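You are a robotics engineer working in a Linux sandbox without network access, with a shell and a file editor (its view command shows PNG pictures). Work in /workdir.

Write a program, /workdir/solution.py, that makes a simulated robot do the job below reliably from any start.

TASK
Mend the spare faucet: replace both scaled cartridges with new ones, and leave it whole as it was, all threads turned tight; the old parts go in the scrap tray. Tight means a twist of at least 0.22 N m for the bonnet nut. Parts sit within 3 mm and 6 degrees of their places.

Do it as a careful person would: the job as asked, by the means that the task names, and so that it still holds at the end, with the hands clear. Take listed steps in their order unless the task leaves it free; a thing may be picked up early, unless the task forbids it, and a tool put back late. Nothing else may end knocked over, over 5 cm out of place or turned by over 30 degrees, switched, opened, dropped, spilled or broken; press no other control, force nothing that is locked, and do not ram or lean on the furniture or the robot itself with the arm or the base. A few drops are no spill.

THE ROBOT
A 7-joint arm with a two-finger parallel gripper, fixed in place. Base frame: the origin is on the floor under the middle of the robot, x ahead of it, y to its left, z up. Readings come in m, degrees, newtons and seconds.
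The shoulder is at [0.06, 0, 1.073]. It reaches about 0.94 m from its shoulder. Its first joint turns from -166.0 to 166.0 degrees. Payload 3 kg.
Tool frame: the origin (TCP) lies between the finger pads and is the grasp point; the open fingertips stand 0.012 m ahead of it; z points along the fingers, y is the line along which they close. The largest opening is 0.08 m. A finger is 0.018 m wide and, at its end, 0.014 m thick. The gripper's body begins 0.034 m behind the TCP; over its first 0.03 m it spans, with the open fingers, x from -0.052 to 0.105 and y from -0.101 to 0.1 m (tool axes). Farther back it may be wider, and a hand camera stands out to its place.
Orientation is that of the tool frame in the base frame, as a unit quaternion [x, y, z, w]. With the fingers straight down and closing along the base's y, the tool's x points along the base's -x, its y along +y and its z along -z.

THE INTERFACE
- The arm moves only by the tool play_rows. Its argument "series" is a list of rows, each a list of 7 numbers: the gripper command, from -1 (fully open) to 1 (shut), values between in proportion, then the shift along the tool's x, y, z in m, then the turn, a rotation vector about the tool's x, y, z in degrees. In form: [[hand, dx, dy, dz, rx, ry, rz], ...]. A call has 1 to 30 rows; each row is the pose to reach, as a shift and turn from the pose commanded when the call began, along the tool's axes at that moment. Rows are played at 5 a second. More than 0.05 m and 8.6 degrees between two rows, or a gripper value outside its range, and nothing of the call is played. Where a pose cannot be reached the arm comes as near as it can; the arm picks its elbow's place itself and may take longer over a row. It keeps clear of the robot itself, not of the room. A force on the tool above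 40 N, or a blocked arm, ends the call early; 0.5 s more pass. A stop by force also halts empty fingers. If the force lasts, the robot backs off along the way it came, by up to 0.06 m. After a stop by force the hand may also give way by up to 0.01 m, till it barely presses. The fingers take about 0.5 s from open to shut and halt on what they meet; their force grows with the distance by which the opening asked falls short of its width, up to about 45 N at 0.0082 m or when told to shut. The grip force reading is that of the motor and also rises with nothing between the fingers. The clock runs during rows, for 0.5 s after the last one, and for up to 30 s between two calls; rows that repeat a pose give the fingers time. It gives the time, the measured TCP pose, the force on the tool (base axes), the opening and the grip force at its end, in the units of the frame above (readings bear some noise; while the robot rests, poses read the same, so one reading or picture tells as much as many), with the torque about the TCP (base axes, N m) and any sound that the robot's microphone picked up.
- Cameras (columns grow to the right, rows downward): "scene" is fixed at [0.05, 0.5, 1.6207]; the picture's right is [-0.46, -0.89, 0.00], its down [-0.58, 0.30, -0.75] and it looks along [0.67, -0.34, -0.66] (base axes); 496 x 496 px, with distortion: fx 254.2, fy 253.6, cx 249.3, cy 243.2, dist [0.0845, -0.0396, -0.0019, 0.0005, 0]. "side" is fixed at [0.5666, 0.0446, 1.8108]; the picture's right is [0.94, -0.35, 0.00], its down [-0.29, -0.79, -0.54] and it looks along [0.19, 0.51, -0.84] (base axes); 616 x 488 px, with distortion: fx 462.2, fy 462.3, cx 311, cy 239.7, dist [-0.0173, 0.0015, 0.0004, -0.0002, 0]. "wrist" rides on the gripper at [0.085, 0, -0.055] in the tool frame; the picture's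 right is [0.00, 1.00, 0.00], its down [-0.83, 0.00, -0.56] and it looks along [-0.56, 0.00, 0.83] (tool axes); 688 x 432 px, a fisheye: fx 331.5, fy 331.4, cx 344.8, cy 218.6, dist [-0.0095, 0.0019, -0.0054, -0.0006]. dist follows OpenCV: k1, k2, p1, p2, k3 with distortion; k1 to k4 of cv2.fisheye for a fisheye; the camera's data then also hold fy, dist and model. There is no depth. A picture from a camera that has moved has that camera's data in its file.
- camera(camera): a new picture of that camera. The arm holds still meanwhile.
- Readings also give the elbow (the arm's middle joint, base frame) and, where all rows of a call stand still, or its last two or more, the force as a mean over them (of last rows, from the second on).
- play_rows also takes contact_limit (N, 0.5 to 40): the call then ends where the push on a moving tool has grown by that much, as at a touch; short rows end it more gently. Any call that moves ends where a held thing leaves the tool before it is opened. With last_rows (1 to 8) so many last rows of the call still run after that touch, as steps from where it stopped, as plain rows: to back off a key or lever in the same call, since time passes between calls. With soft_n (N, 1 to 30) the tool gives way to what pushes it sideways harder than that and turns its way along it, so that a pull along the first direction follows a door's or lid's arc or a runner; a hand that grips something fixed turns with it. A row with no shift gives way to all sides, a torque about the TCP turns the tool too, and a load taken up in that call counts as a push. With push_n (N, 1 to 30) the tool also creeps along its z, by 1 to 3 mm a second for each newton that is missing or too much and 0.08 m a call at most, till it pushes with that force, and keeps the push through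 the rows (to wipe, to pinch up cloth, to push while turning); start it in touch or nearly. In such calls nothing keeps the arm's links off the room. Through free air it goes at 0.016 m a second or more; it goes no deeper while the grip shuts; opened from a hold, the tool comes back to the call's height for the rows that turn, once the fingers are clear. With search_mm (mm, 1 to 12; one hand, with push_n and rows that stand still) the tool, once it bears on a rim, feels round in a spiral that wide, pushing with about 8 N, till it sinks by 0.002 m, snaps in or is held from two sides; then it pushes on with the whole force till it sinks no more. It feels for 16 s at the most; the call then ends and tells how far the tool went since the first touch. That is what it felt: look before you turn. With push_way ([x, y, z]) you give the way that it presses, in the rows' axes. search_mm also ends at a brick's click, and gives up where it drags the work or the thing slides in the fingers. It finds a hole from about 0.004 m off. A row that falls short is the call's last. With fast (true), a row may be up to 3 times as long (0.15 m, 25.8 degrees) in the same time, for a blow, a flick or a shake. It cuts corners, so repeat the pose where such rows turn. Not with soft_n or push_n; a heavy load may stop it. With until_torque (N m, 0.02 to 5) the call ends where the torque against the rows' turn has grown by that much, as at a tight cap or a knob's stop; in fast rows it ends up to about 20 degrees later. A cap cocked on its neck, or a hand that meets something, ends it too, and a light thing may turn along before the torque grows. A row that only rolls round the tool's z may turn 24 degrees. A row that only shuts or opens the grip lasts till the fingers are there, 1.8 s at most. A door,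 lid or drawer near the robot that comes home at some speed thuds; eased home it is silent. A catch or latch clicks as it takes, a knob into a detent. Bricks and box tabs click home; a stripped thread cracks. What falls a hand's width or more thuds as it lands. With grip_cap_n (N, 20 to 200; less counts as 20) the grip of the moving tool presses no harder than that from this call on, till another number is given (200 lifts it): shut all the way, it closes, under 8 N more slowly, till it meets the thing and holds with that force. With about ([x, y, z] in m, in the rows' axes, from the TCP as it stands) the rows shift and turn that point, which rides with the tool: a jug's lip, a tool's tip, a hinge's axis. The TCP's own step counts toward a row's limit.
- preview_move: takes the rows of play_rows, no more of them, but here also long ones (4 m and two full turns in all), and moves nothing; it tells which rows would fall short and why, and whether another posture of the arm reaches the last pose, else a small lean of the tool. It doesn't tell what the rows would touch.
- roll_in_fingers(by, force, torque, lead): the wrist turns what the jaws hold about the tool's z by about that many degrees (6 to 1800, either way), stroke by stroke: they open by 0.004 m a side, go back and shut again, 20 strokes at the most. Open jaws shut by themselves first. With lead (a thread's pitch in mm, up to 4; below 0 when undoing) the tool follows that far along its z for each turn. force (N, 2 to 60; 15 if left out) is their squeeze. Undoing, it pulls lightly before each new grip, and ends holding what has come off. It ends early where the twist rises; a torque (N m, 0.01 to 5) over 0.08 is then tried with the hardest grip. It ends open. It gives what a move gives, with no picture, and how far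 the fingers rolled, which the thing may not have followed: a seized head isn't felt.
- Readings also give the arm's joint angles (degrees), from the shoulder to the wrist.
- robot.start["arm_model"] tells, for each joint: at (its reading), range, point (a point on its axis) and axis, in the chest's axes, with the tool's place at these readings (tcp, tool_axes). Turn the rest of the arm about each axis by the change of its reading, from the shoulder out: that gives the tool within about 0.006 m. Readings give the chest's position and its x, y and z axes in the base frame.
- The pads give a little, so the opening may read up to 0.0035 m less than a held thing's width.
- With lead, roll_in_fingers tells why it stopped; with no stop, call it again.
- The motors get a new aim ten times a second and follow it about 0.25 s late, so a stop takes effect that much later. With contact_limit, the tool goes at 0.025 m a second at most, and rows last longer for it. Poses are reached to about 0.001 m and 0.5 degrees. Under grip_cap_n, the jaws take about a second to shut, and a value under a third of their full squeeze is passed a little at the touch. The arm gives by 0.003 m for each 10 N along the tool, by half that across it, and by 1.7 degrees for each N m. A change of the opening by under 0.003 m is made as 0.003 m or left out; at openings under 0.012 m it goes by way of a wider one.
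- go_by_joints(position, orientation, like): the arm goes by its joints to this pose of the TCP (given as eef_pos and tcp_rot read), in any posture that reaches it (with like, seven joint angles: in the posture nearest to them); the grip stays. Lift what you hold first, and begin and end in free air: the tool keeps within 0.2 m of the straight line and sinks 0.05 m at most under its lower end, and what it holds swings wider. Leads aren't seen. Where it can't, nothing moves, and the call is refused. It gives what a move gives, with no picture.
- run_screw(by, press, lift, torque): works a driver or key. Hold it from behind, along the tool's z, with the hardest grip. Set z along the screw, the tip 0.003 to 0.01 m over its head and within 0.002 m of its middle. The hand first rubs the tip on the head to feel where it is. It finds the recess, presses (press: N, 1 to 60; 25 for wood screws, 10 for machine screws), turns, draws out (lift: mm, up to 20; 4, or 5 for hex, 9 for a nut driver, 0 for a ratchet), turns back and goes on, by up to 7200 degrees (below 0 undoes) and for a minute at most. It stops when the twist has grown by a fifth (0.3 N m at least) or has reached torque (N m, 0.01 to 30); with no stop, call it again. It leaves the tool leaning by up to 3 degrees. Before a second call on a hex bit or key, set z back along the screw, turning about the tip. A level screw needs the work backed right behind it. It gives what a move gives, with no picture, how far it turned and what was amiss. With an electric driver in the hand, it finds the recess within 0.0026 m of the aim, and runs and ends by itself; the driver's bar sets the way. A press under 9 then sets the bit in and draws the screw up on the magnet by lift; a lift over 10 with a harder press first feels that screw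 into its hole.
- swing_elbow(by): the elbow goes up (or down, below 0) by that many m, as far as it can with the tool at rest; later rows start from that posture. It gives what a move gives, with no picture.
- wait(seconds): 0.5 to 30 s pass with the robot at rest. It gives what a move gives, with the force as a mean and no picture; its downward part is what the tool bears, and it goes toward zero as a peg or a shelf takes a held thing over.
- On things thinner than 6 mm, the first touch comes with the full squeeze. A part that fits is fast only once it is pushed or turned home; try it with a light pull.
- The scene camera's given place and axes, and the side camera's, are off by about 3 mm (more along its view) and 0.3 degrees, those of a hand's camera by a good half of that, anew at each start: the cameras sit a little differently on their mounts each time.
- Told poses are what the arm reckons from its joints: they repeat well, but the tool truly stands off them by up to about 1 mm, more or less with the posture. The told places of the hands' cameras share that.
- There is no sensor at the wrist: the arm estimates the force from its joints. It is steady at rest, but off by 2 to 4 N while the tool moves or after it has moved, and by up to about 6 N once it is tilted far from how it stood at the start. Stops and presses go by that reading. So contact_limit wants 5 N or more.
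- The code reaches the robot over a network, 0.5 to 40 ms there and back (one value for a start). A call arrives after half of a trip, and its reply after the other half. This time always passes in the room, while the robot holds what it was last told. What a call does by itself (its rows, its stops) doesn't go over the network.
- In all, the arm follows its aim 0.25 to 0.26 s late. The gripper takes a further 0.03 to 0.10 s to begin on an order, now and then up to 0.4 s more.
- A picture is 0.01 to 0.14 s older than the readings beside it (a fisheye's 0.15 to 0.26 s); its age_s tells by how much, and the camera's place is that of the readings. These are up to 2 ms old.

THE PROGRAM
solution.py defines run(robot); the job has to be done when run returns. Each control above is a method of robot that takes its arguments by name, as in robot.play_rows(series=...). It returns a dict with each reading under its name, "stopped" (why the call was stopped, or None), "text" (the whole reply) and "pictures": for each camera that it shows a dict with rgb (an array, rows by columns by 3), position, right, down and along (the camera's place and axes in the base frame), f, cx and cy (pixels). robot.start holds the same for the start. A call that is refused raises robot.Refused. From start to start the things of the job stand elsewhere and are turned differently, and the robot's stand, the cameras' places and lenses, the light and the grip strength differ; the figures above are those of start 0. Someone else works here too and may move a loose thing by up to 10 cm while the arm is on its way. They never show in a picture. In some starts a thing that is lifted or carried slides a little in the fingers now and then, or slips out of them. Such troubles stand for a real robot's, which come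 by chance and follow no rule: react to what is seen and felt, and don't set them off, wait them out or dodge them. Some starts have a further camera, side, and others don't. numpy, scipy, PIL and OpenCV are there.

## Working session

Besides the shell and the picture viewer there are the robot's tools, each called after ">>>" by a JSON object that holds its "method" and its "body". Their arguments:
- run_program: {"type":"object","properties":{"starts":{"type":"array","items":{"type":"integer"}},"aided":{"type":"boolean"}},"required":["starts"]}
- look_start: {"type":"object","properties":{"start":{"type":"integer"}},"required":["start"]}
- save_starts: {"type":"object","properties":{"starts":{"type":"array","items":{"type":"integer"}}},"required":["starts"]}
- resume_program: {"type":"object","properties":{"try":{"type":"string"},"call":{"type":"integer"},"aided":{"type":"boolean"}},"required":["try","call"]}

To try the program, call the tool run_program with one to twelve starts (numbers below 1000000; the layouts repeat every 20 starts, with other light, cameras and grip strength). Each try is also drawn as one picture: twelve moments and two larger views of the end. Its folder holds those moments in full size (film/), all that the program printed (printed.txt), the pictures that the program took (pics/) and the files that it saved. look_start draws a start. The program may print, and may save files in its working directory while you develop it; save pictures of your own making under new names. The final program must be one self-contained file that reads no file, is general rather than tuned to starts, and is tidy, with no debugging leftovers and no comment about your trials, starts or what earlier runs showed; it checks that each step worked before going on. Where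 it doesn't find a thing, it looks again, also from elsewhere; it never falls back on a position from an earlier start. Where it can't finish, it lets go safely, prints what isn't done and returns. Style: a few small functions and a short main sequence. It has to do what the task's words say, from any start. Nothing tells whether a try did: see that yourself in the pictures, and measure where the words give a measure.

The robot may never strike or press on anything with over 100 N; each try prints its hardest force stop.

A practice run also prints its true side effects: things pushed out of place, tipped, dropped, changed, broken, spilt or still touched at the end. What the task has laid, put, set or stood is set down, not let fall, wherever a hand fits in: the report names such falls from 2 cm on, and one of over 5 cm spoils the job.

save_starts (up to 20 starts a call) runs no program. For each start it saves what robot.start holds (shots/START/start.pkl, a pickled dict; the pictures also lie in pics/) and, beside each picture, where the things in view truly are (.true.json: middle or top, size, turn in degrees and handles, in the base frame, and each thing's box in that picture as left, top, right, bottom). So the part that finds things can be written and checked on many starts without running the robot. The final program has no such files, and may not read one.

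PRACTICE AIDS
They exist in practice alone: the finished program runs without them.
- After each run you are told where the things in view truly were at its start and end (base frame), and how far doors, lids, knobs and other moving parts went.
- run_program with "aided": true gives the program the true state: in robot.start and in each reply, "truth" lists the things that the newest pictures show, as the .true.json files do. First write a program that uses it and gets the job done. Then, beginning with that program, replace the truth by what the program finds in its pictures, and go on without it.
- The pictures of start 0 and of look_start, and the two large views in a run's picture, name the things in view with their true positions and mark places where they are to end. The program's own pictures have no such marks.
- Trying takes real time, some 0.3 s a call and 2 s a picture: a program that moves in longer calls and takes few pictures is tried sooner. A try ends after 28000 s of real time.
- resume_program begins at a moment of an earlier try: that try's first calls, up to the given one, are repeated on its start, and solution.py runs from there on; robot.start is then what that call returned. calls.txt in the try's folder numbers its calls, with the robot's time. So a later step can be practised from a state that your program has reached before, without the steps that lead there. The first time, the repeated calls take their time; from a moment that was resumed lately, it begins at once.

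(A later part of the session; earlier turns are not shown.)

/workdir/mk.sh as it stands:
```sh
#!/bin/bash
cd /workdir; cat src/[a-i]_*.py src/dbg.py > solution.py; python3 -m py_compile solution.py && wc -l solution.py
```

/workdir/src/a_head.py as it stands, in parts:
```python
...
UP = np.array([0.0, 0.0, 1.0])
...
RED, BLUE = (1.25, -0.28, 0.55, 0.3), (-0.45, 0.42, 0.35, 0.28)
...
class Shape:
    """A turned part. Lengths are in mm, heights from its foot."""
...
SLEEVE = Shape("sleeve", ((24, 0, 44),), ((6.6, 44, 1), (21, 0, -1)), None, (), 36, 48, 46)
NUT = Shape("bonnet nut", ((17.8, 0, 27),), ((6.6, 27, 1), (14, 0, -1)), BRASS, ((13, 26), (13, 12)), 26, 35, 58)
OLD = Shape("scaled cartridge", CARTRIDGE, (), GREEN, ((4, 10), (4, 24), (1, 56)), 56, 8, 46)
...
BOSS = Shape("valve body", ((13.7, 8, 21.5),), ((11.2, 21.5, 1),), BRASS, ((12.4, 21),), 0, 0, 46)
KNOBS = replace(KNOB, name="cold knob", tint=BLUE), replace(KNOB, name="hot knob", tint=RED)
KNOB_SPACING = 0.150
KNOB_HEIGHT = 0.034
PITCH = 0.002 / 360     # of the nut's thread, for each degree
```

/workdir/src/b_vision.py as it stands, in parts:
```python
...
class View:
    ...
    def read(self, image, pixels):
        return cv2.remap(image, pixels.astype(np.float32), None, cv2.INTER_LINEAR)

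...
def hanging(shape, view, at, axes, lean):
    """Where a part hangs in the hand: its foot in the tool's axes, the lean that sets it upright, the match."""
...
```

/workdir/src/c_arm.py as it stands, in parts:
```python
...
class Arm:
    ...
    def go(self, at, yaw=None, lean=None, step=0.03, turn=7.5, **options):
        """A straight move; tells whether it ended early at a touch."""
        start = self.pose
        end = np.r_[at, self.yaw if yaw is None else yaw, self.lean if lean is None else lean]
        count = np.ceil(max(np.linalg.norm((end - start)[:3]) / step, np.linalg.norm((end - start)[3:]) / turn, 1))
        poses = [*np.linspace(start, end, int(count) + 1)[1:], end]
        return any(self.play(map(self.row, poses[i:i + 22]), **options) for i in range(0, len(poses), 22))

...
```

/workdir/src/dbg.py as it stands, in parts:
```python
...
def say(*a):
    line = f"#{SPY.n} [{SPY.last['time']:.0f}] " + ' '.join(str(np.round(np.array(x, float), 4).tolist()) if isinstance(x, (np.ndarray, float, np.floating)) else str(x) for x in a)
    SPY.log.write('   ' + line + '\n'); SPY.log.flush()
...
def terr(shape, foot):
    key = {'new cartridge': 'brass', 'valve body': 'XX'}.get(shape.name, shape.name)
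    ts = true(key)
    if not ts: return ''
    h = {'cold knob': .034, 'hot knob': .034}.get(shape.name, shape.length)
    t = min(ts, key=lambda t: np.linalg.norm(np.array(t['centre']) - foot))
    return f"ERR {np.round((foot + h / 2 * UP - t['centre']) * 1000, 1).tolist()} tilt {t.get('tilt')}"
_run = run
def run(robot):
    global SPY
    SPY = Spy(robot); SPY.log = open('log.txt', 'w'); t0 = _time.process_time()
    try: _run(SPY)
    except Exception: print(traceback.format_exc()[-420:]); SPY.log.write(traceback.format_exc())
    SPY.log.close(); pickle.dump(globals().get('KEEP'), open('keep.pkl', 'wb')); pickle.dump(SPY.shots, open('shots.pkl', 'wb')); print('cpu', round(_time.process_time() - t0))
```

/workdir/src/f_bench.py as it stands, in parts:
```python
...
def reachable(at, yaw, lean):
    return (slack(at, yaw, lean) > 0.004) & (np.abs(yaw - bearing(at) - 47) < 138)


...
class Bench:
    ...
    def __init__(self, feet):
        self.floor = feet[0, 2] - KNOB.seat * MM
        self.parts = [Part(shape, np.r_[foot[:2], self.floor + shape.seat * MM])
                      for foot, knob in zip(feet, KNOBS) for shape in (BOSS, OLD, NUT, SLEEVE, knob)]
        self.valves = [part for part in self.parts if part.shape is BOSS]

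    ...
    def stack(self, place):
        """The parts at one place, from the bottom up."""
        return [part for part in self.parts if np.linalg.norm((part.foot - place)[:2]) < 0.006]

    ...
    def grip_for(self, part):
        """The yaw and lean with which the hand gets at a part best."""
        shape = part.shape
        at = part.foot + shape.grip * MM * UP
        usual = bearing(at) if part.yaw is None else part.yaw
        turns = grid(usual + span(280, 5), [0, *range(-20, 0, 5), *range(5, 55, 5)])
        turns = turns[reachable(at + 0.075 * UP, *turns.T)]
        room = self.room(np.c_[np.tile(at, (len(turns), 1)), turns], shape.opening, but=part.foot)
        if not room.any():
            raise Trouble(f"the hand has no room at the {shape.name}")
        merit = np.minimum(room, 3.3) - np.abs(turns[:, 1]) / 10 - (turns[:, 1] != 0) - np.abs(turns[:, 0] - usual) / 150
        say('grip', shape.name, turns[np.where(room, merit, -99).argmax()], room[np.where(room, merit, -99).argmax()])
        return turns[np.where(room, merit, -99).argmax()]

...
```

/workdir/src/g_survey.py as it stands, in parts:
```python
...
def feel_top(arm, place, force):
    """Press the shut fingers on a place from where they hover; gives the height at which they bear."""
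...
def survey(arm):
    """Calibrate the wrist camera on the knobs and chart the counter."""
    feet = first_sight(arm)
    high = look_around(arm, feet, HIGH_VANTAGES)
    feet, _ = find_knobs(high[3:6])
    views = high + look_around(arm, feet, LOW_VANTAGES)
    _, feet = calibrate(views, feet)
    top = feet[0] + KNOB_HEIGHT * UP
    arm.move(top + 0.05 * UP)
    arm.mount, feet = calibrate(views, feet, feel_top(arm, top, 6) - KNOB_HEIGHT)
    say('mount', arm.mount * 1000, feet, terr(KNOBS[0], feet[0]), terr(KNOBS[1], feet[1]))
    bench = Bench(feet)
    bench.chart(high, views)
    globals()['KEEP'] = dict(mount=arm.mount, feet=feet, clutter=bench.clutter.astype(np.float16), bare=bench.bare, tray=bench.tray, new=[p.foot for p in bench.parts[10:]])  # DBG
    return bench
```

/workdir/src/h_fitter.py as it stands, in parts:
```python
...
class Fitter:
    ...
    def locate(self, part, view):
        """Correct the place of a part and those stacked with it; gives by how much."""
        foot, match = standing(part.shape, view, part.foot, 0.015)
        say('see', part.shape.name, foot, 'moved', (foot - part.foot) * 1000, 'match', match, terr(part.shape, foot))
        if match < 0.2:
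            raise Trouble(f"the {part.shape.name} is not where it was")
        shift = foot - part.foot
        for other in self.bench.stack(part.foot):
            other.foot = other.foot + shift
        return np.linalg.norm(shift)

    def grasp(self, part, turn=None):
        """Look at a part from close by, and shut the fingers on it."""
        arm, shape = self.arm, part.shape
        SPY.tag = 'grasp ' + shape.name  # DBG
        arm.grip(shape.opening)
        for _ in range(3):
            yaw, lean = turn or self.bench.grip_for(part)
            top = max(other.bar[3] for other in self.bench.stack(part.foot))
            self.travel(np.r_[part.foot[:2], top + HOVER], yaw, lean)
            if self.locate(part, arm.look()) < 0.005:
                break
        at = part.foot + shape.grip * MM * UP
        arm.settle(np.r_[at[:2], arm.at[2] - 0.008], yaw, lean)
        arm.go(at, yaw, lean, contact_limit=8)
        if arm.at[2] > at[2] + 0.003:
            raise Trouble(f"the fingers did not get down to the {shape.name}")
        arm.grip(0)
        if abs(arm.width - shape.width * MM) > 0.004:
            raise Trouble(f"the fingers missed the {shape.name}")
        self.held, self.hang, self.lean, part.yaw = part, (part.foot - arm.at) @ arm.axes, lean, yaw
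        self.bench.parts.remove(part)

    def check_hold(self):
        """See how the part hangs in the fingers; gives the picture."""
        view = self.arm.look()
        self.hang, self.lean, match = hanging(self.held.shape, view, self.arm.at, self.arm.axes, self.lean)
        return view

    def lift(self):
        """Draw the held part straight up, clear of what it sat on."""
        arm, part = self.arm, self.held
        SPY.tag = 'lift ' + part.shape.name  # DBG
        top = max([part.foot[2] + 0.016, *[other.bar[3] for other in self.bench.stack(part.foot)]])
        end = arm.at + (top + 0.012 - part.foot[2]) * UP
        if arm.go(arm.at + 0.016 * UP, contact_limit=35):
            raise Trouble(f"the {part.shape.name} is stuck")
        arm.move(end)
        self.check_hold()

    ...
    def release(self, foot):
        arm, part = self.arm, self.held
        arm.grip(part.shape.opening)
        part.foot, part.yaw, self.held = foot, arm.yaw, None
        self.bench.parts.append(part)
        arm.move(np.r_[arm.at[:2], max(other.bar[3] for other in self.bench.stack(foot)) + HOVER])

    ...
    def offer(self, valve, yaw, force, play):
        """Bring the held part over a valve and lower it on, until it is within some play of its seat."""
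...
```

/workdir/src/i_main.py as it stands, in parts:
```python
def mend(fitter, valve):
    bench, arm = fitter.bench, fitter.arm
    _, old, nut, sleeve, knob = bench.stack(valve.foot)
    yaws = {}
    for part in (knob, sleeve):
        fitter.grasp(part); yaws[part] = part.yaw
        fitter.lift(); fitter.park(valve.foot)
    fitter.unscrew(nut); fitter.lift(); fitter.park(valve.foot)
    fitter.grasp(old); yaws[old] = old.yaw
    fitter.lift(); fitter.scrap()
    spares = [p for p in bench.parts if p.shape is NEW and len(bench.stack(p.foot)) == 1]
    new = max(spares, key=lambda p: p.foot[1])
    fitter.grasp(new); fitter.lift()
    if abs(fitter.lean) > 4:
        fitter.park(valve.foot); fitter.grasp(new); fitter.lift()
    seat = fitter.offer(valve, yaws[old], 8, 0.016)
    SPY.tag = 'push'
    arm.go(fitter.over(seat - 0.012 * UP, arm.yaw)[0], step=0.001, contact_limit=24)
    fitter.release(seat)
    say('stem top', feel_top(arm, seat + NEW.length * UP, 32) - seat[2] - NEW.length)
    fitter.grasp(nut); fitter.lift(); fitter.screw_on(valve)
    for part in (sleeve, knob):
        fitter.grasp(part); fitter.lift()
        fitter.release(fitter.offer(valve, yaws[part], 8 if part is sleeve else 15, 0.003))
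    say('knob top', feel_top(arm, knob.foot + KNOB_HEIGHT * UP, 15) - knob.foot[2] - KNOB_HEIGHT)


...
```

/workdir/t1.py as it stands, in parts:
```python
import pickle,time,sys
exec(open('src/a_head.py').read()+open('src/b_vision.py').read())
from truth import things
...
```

```bash
cd /workdir && python3 - <<'E'
s=open('src/a_head.py').read()
s=s.replace("KNOB_SPACING = 0.150\n",'''TRIM = Shape("trim", ((24, 0, 44), (21.9, 55, 73), (19.3, 75.5, 76.8)), ((21, 0, -1),), None, ((11, 77),), 47.5, 48, 46)
TRIMS = replace(TRIM, name="cold knob and sleeve", tint=BLUE), replace(TRIM, name="hot knob and sleeve", tint=RED)
KNOB_SPACING = 0.150
''')
open('src/a_head.py','w').write(s)
s=open('src/f_bench.py').read()
s=s.replace("for foot, knob in zip(feet, KNOBS) for shape in (BOSS, OLD, NUT, SLEEVE, knob)]","for foot, trim in zip(feet, TRIMS) for shape in (BOSS, OLD, NUT, trim)]")
s=s.replace("reachable(at + 0.075 * UP","reachable(at + 0.085 * UP")
open('src/f_bench.py','w').write(s)
s=open('src/g_survey.py').read()
s=s.replace("bench.parts[10:]","bench.parts[8:]")
open('src/g_survey.py','w').write(s)
s=open('src/dbg.py').read()
s=s.replace(".get(shape.name, shape.name)\n    ts",".get(shape.name, shape.name)\n    if 'and sleeve' in key: key = key[:-11]; foot = foot + 0.045 * UP\n    ts").replace("h = {'cold knob': .034, 'hot knob': .034}.get(shape.name, shape.length)","h = .034 if 'knob' in key else shape.length")
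open('src/dbg.py','w').write(s)
s=open('src/h_fitter.py').read()
s=s.replace("""        self.held, self.hang, self.lean, part.yaw = part, (part.foot - arm.at) @ arm.axes, lean, yaw
""","""        self.held, self.lean, part.yaw = part, arm.lean, yaw
        self.hang = (part.foot - arm.at) @ arm.axes * [1, 0, 1]
""")
s=s.replace("""        self.hang, self.lean, match = hanging(self.held.shape, view, self.arm.at, self.arm.axes, self.lean)
""","""        hang, lean, match = hanging(self.held.shape, view, self.arm.at, self.arm.axes, self.lean)
        say('nominal', self.hang * 1000, terr(self.held.shape, self.arm.at + self.arm.axes @ self.hang))
        if np.linalg.norm(hang - self.hang) > 0.004 or abs(lean - self.lean) > 6:
            say('SLID')
            self.hang, self.lean = hang, lean
""")
s=s.replace("        if match < 0.2:","        if match < 0.12:")
s=s.replace("""        if arm.go(arm.at + 0.016 * UP, contact_limit=35):""","""        for _ in range(4): arm.go(arm.at + 0.002 * UP)  # DBG
        if arm.go(arm.at + 0.012 * UP, contact_limit=35):""")
open('src/h_fitter.py','w').write(s)
s=open('src/i_main.py').read()
s=s.replace("_, old, nut, sleeve, knob = bench.stack(valve.foot)","_, old, nut, trim = bench.stack(valve.foot)").replace("for part in (knob, sleeve):","for part in (trim,):")
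s=s[:s.index("    for part in (sleeve, knob):")]+'''    fitter.grasp(trim); fitter.lift()
    fitter.release(fitter.offer(valve, yaws[trim], 15, 0.003))
    say('knob top', feel_top(arm, trim.foot + 0.079 * UP, 30) - trim.foot[2] - 0.079)

'''+s[s.index("\ndef run(robot)"):]
open('src/i_main.py','w').write(s)
E
./mk.sh
```

```text
1023 solution.py
```

>>> {"method": "run_program", "body": {"starts": [18,1,11], "aided": true}}

```text
start 18: the program ran to its end; ended at 845 s after 637 calls; force stops 2, the hardest at 43 N; side effects: none; picture: runs/026_start18/film.png
truly, at the start (base frame, m): spare faucet middle [0.475, 0.342, 0.919], turned -91.0 degrees; brass cartridge middle [0.44, 0.527, 0.894], turned 126.0 degrees; trim sleeve middle [0.506, 0.417, 0.928], turned -91.0 degrees; brass cartridge middle [0.623, 0.443, 0.894], turned -165.0 degrees; trim sleeve middle [0.503, 0.267, 0.928], turned -91.0 degrees; hot knob middle [0.506, 0.417, 0.968], turned -91.0 degrees; cold knob middle [0.503, 0.267, 0.968], turned -91.0 degrees; scrap tray top [0.47, 0.13, 0.864], turned -80.0 degrees
truly, at the end (base frame, m): spare faucet middle [0.477, 0.343, 0.919], turned -92.0 degrees; brass cartridge middle [0.509, 0.418, 0.94], turned 120.0 degrees; trim sleeve middle [0.51, 0.416, 0.929], turned -91.0 degrees; brass cartridge middle [0.504, 0.268, 0.94], turned 177.0 degrees; trim sleeve middle [0.504, 0.267, 0.928], turned -74.0 degrees; hot knob middle [0.509, 0.418, 0.969], turned -91.0 degrees; cold knob middle [0.504, 0.268, 0.968], turned -86.0 degrees; scaled cartridge middle [0.473, 0.123, 0.898], turned -91.0 degrees; scaled cartridge middle [0.435, 0.107, 0.898], turned -93.0 degrees; scrap tray top [0.47, 0.13, 0.864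], turned -80.0 degrees; scrap tray middle [0.47, 0.13, 0.872], turned -80.0 degrees; glass blending bowl middle [0.717, 0.27, 0.885], turned -87.0 degrees; salt crock middle [0.718, 0.135, 0.898], turned -90.0 degrees; vitamin tablet middle [0.676, 0.474, 0.867], turned -90.0 degrees; tablet press middle [0.75, 0.38, 0.886], turned -90.0 degrees; tablet press lever middle [0.843, 0.38, 1.017], turned to 95.0 degrees (shut 0.0, open 95.0)
truly, parts that move: saturday morning lid turns from 0 (shut) to 110 (open) degrees: -0 at the start, -0 to -0 on the way, -0 at the end; friday morning lid turns from 0 (shut) to 110 (open) degrees: -0 at the start, -0 to -0 on the way, -0 at the end; top right bench drawer slides from 0 (shut) to 359 (open) mm: 0 at the start, 0 to 0 on the way, 0 at the end; tablet press lever turns from 0 (shut) to 95 (open) degrees: 95 at the start, 95 to 95 on the way, 95 at the end; thursday morning lid turns from 0 (shut) to 110 (open) degrees: -0 at the start, -0 to -0 on the way, -0 at the end; wednesday morning lid turns from 0 (shut) to 110 (open) degrees: -0 at the start, -0 to -0 on the way, -0 at the end
done
cpu 74

start 1: the program ran to its end; ended at 253 s after 184 calls; force stops 0; side effects: none; picture: runs/026_start1/film.png
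truly, at the start (base frame, m): spare faucet middle [0.539, 0.362, 0.919], turned -99.0 degrees; brass cartridge middle [0.587, 0.596, 0.894], turned -35.0 degrees; trim sleeve middle [0.58, 0.432, 0.928], turned -99.0 degrees; brass cartridge middle [0.461, 0.533, 0.894], turned 79.0 degrees; trim sleeve middle [0.557, 0.283, 0.928], turned -99.0 degrees; hot knob middle [0.58, 0.432, 0.968], turned -99.0 degrees; cold knob middle [0.557, 0.283, 0.968], turned -99.0 degrees; scrap tray top [0.52, 0.154, 0.864], turned -88.0 degrees; scrap tray middle [0.52, 0.154, 0.872], turned -88.0 degrees
truly, at the end (base frame, m): spare faucet middle [0.539, 0.362, 0.919], turned -99.0 degrees; brass cartridge middle [0.587, 0.596, 0.894], turned -35.0 degrees; trim sleeve middle [0.465, 0.475, 0.882], turned -173.0 degrees; brass cartridge middle [0.461, 0.533, 0.894], turned 79.0 degrees; trim sleeve middle [0.557, 0.284, 0.928], turned -99.0 degrees; bonnet nut middle [0.677, 0.309, 0.873], turned -51.0 degrees; hot knob middle [0.465, 0.475, 0.921], turned -173.0 degrees; cold knob middle [0.557, 0.284, 0.968], turned -99.0 degrees; scaled cartridge middle [0.518, 0.152, 0.898], turned -100.0 degrees; scrap tray top [0.52, 0.154, 0.864], turned -88.0 degrees; scrap tray middle [0.52, 0.154, 0.872], turned -88.0 degrees
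truly, parts that move: tablet press lever turns from 0 (shut) to 95 (open) degrees: 95 at the start, 95 to 95 on the way, 95 at the end; saturday morning lid turns from 0 (shut) to 110 (open) degrees: -0 at the start, -0 to -0 on the way, -0 at the end; friday morning lid turns from 0 (shut) to 110 (open) degrees: -0 at the start, -0 to -0 on the way, -0 at the end; thursday morning lid turns from 0 (shut) to 110 (open) degrees: -0 at the start, -0 to -0 on the way, -0 at the end; top right bench drawer slides from 0 (shut) to 359 (open) mm: 0 at the start, 0 to 0 on the way, 0 at the end
TROUBLE grasp new cartridge the hand has no room at the new cartridge
cpu 47

start 11: the program ran to its end; ended at 246 s after 186 calls; force stops 0; side effects: none; picture: runs/026_start11/film.png
truly, at the start (base frame, m): spare faucet middle [0.593, 0.445, 0.919], turned -94.0 degrees; brass cartridge middle [0.53, 0.648, 0.894], turned -114.0 degrees; trim sleeve middle [0.628, 0.518, 0.928], turned -94.0 degrees; brass cartridge middle [0.694, 0.66, 0.9], turned -111.0 degrees; trim sleeve middle [0.618, 0.368, 0.928], turned -94.0 degrees; hot knob middle [0.628, 0.518, 0.968], turned -94.0 degrees; cold knob middle [0.618, 0.368, 0.968], turned -94.0 degrees; scrap tray top [0.574, 0.223, 0.864], turned -89.0 degrees; scrap tray middle [0.574, 0.223, 0.872], turned -89.0 degrees
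truly, at the end (base frame, m): spare faucet middle [0.593, 0.445, 0.919], turned -94.0 degrees; brass cartridge middle [0.53, 0.648, 0.894], turned -114.0 degrees; trim sleeve middle [0.525, 0.581, 0.882], turned -108.0 degrees; brass cartridge middle [0.694, 0.66, 0.9], turned -111.0 degrees; trim sleeve middle [0.618, 0.368, 0.928], turned -94.0 degrees; bonnet nut middle [0.735, 0.4, 0.873], turned -46.0 degrees; hot knob middle [0.525, 0.579, 0.921], turned -109.0 degrees; cold knob middle [0.618, 0.368, 0.968], turned -94.0 degrees; scaled cartridge middle [0.569, 0.22, 0.898], turned -94.0 degrees; scrap tray top [0.574, 0.223, 0.864], turned -89.0 degrees; scrap tray middle [0.574, 0.223, 0.872], turned -89.0 degrees
truly, parts that move: tablet press lever turns from 0 (shut) to 95 (open) degrees: 95 at the start, 95 to 95 on the way, 95 at the end; top right bench drawer slides from 0 (shut) to 359 (open) mm: 0 at the start, 0 to 0 on the way, 0 at the end; saturday morning lid turns from 0 (shut) to 110 (open) degrees: -0 at the start, -0 to -0 on the way, -0 at the end
TROUBLE grasp new cartridge the hand has no room at the new cartridge
cpu 43
```

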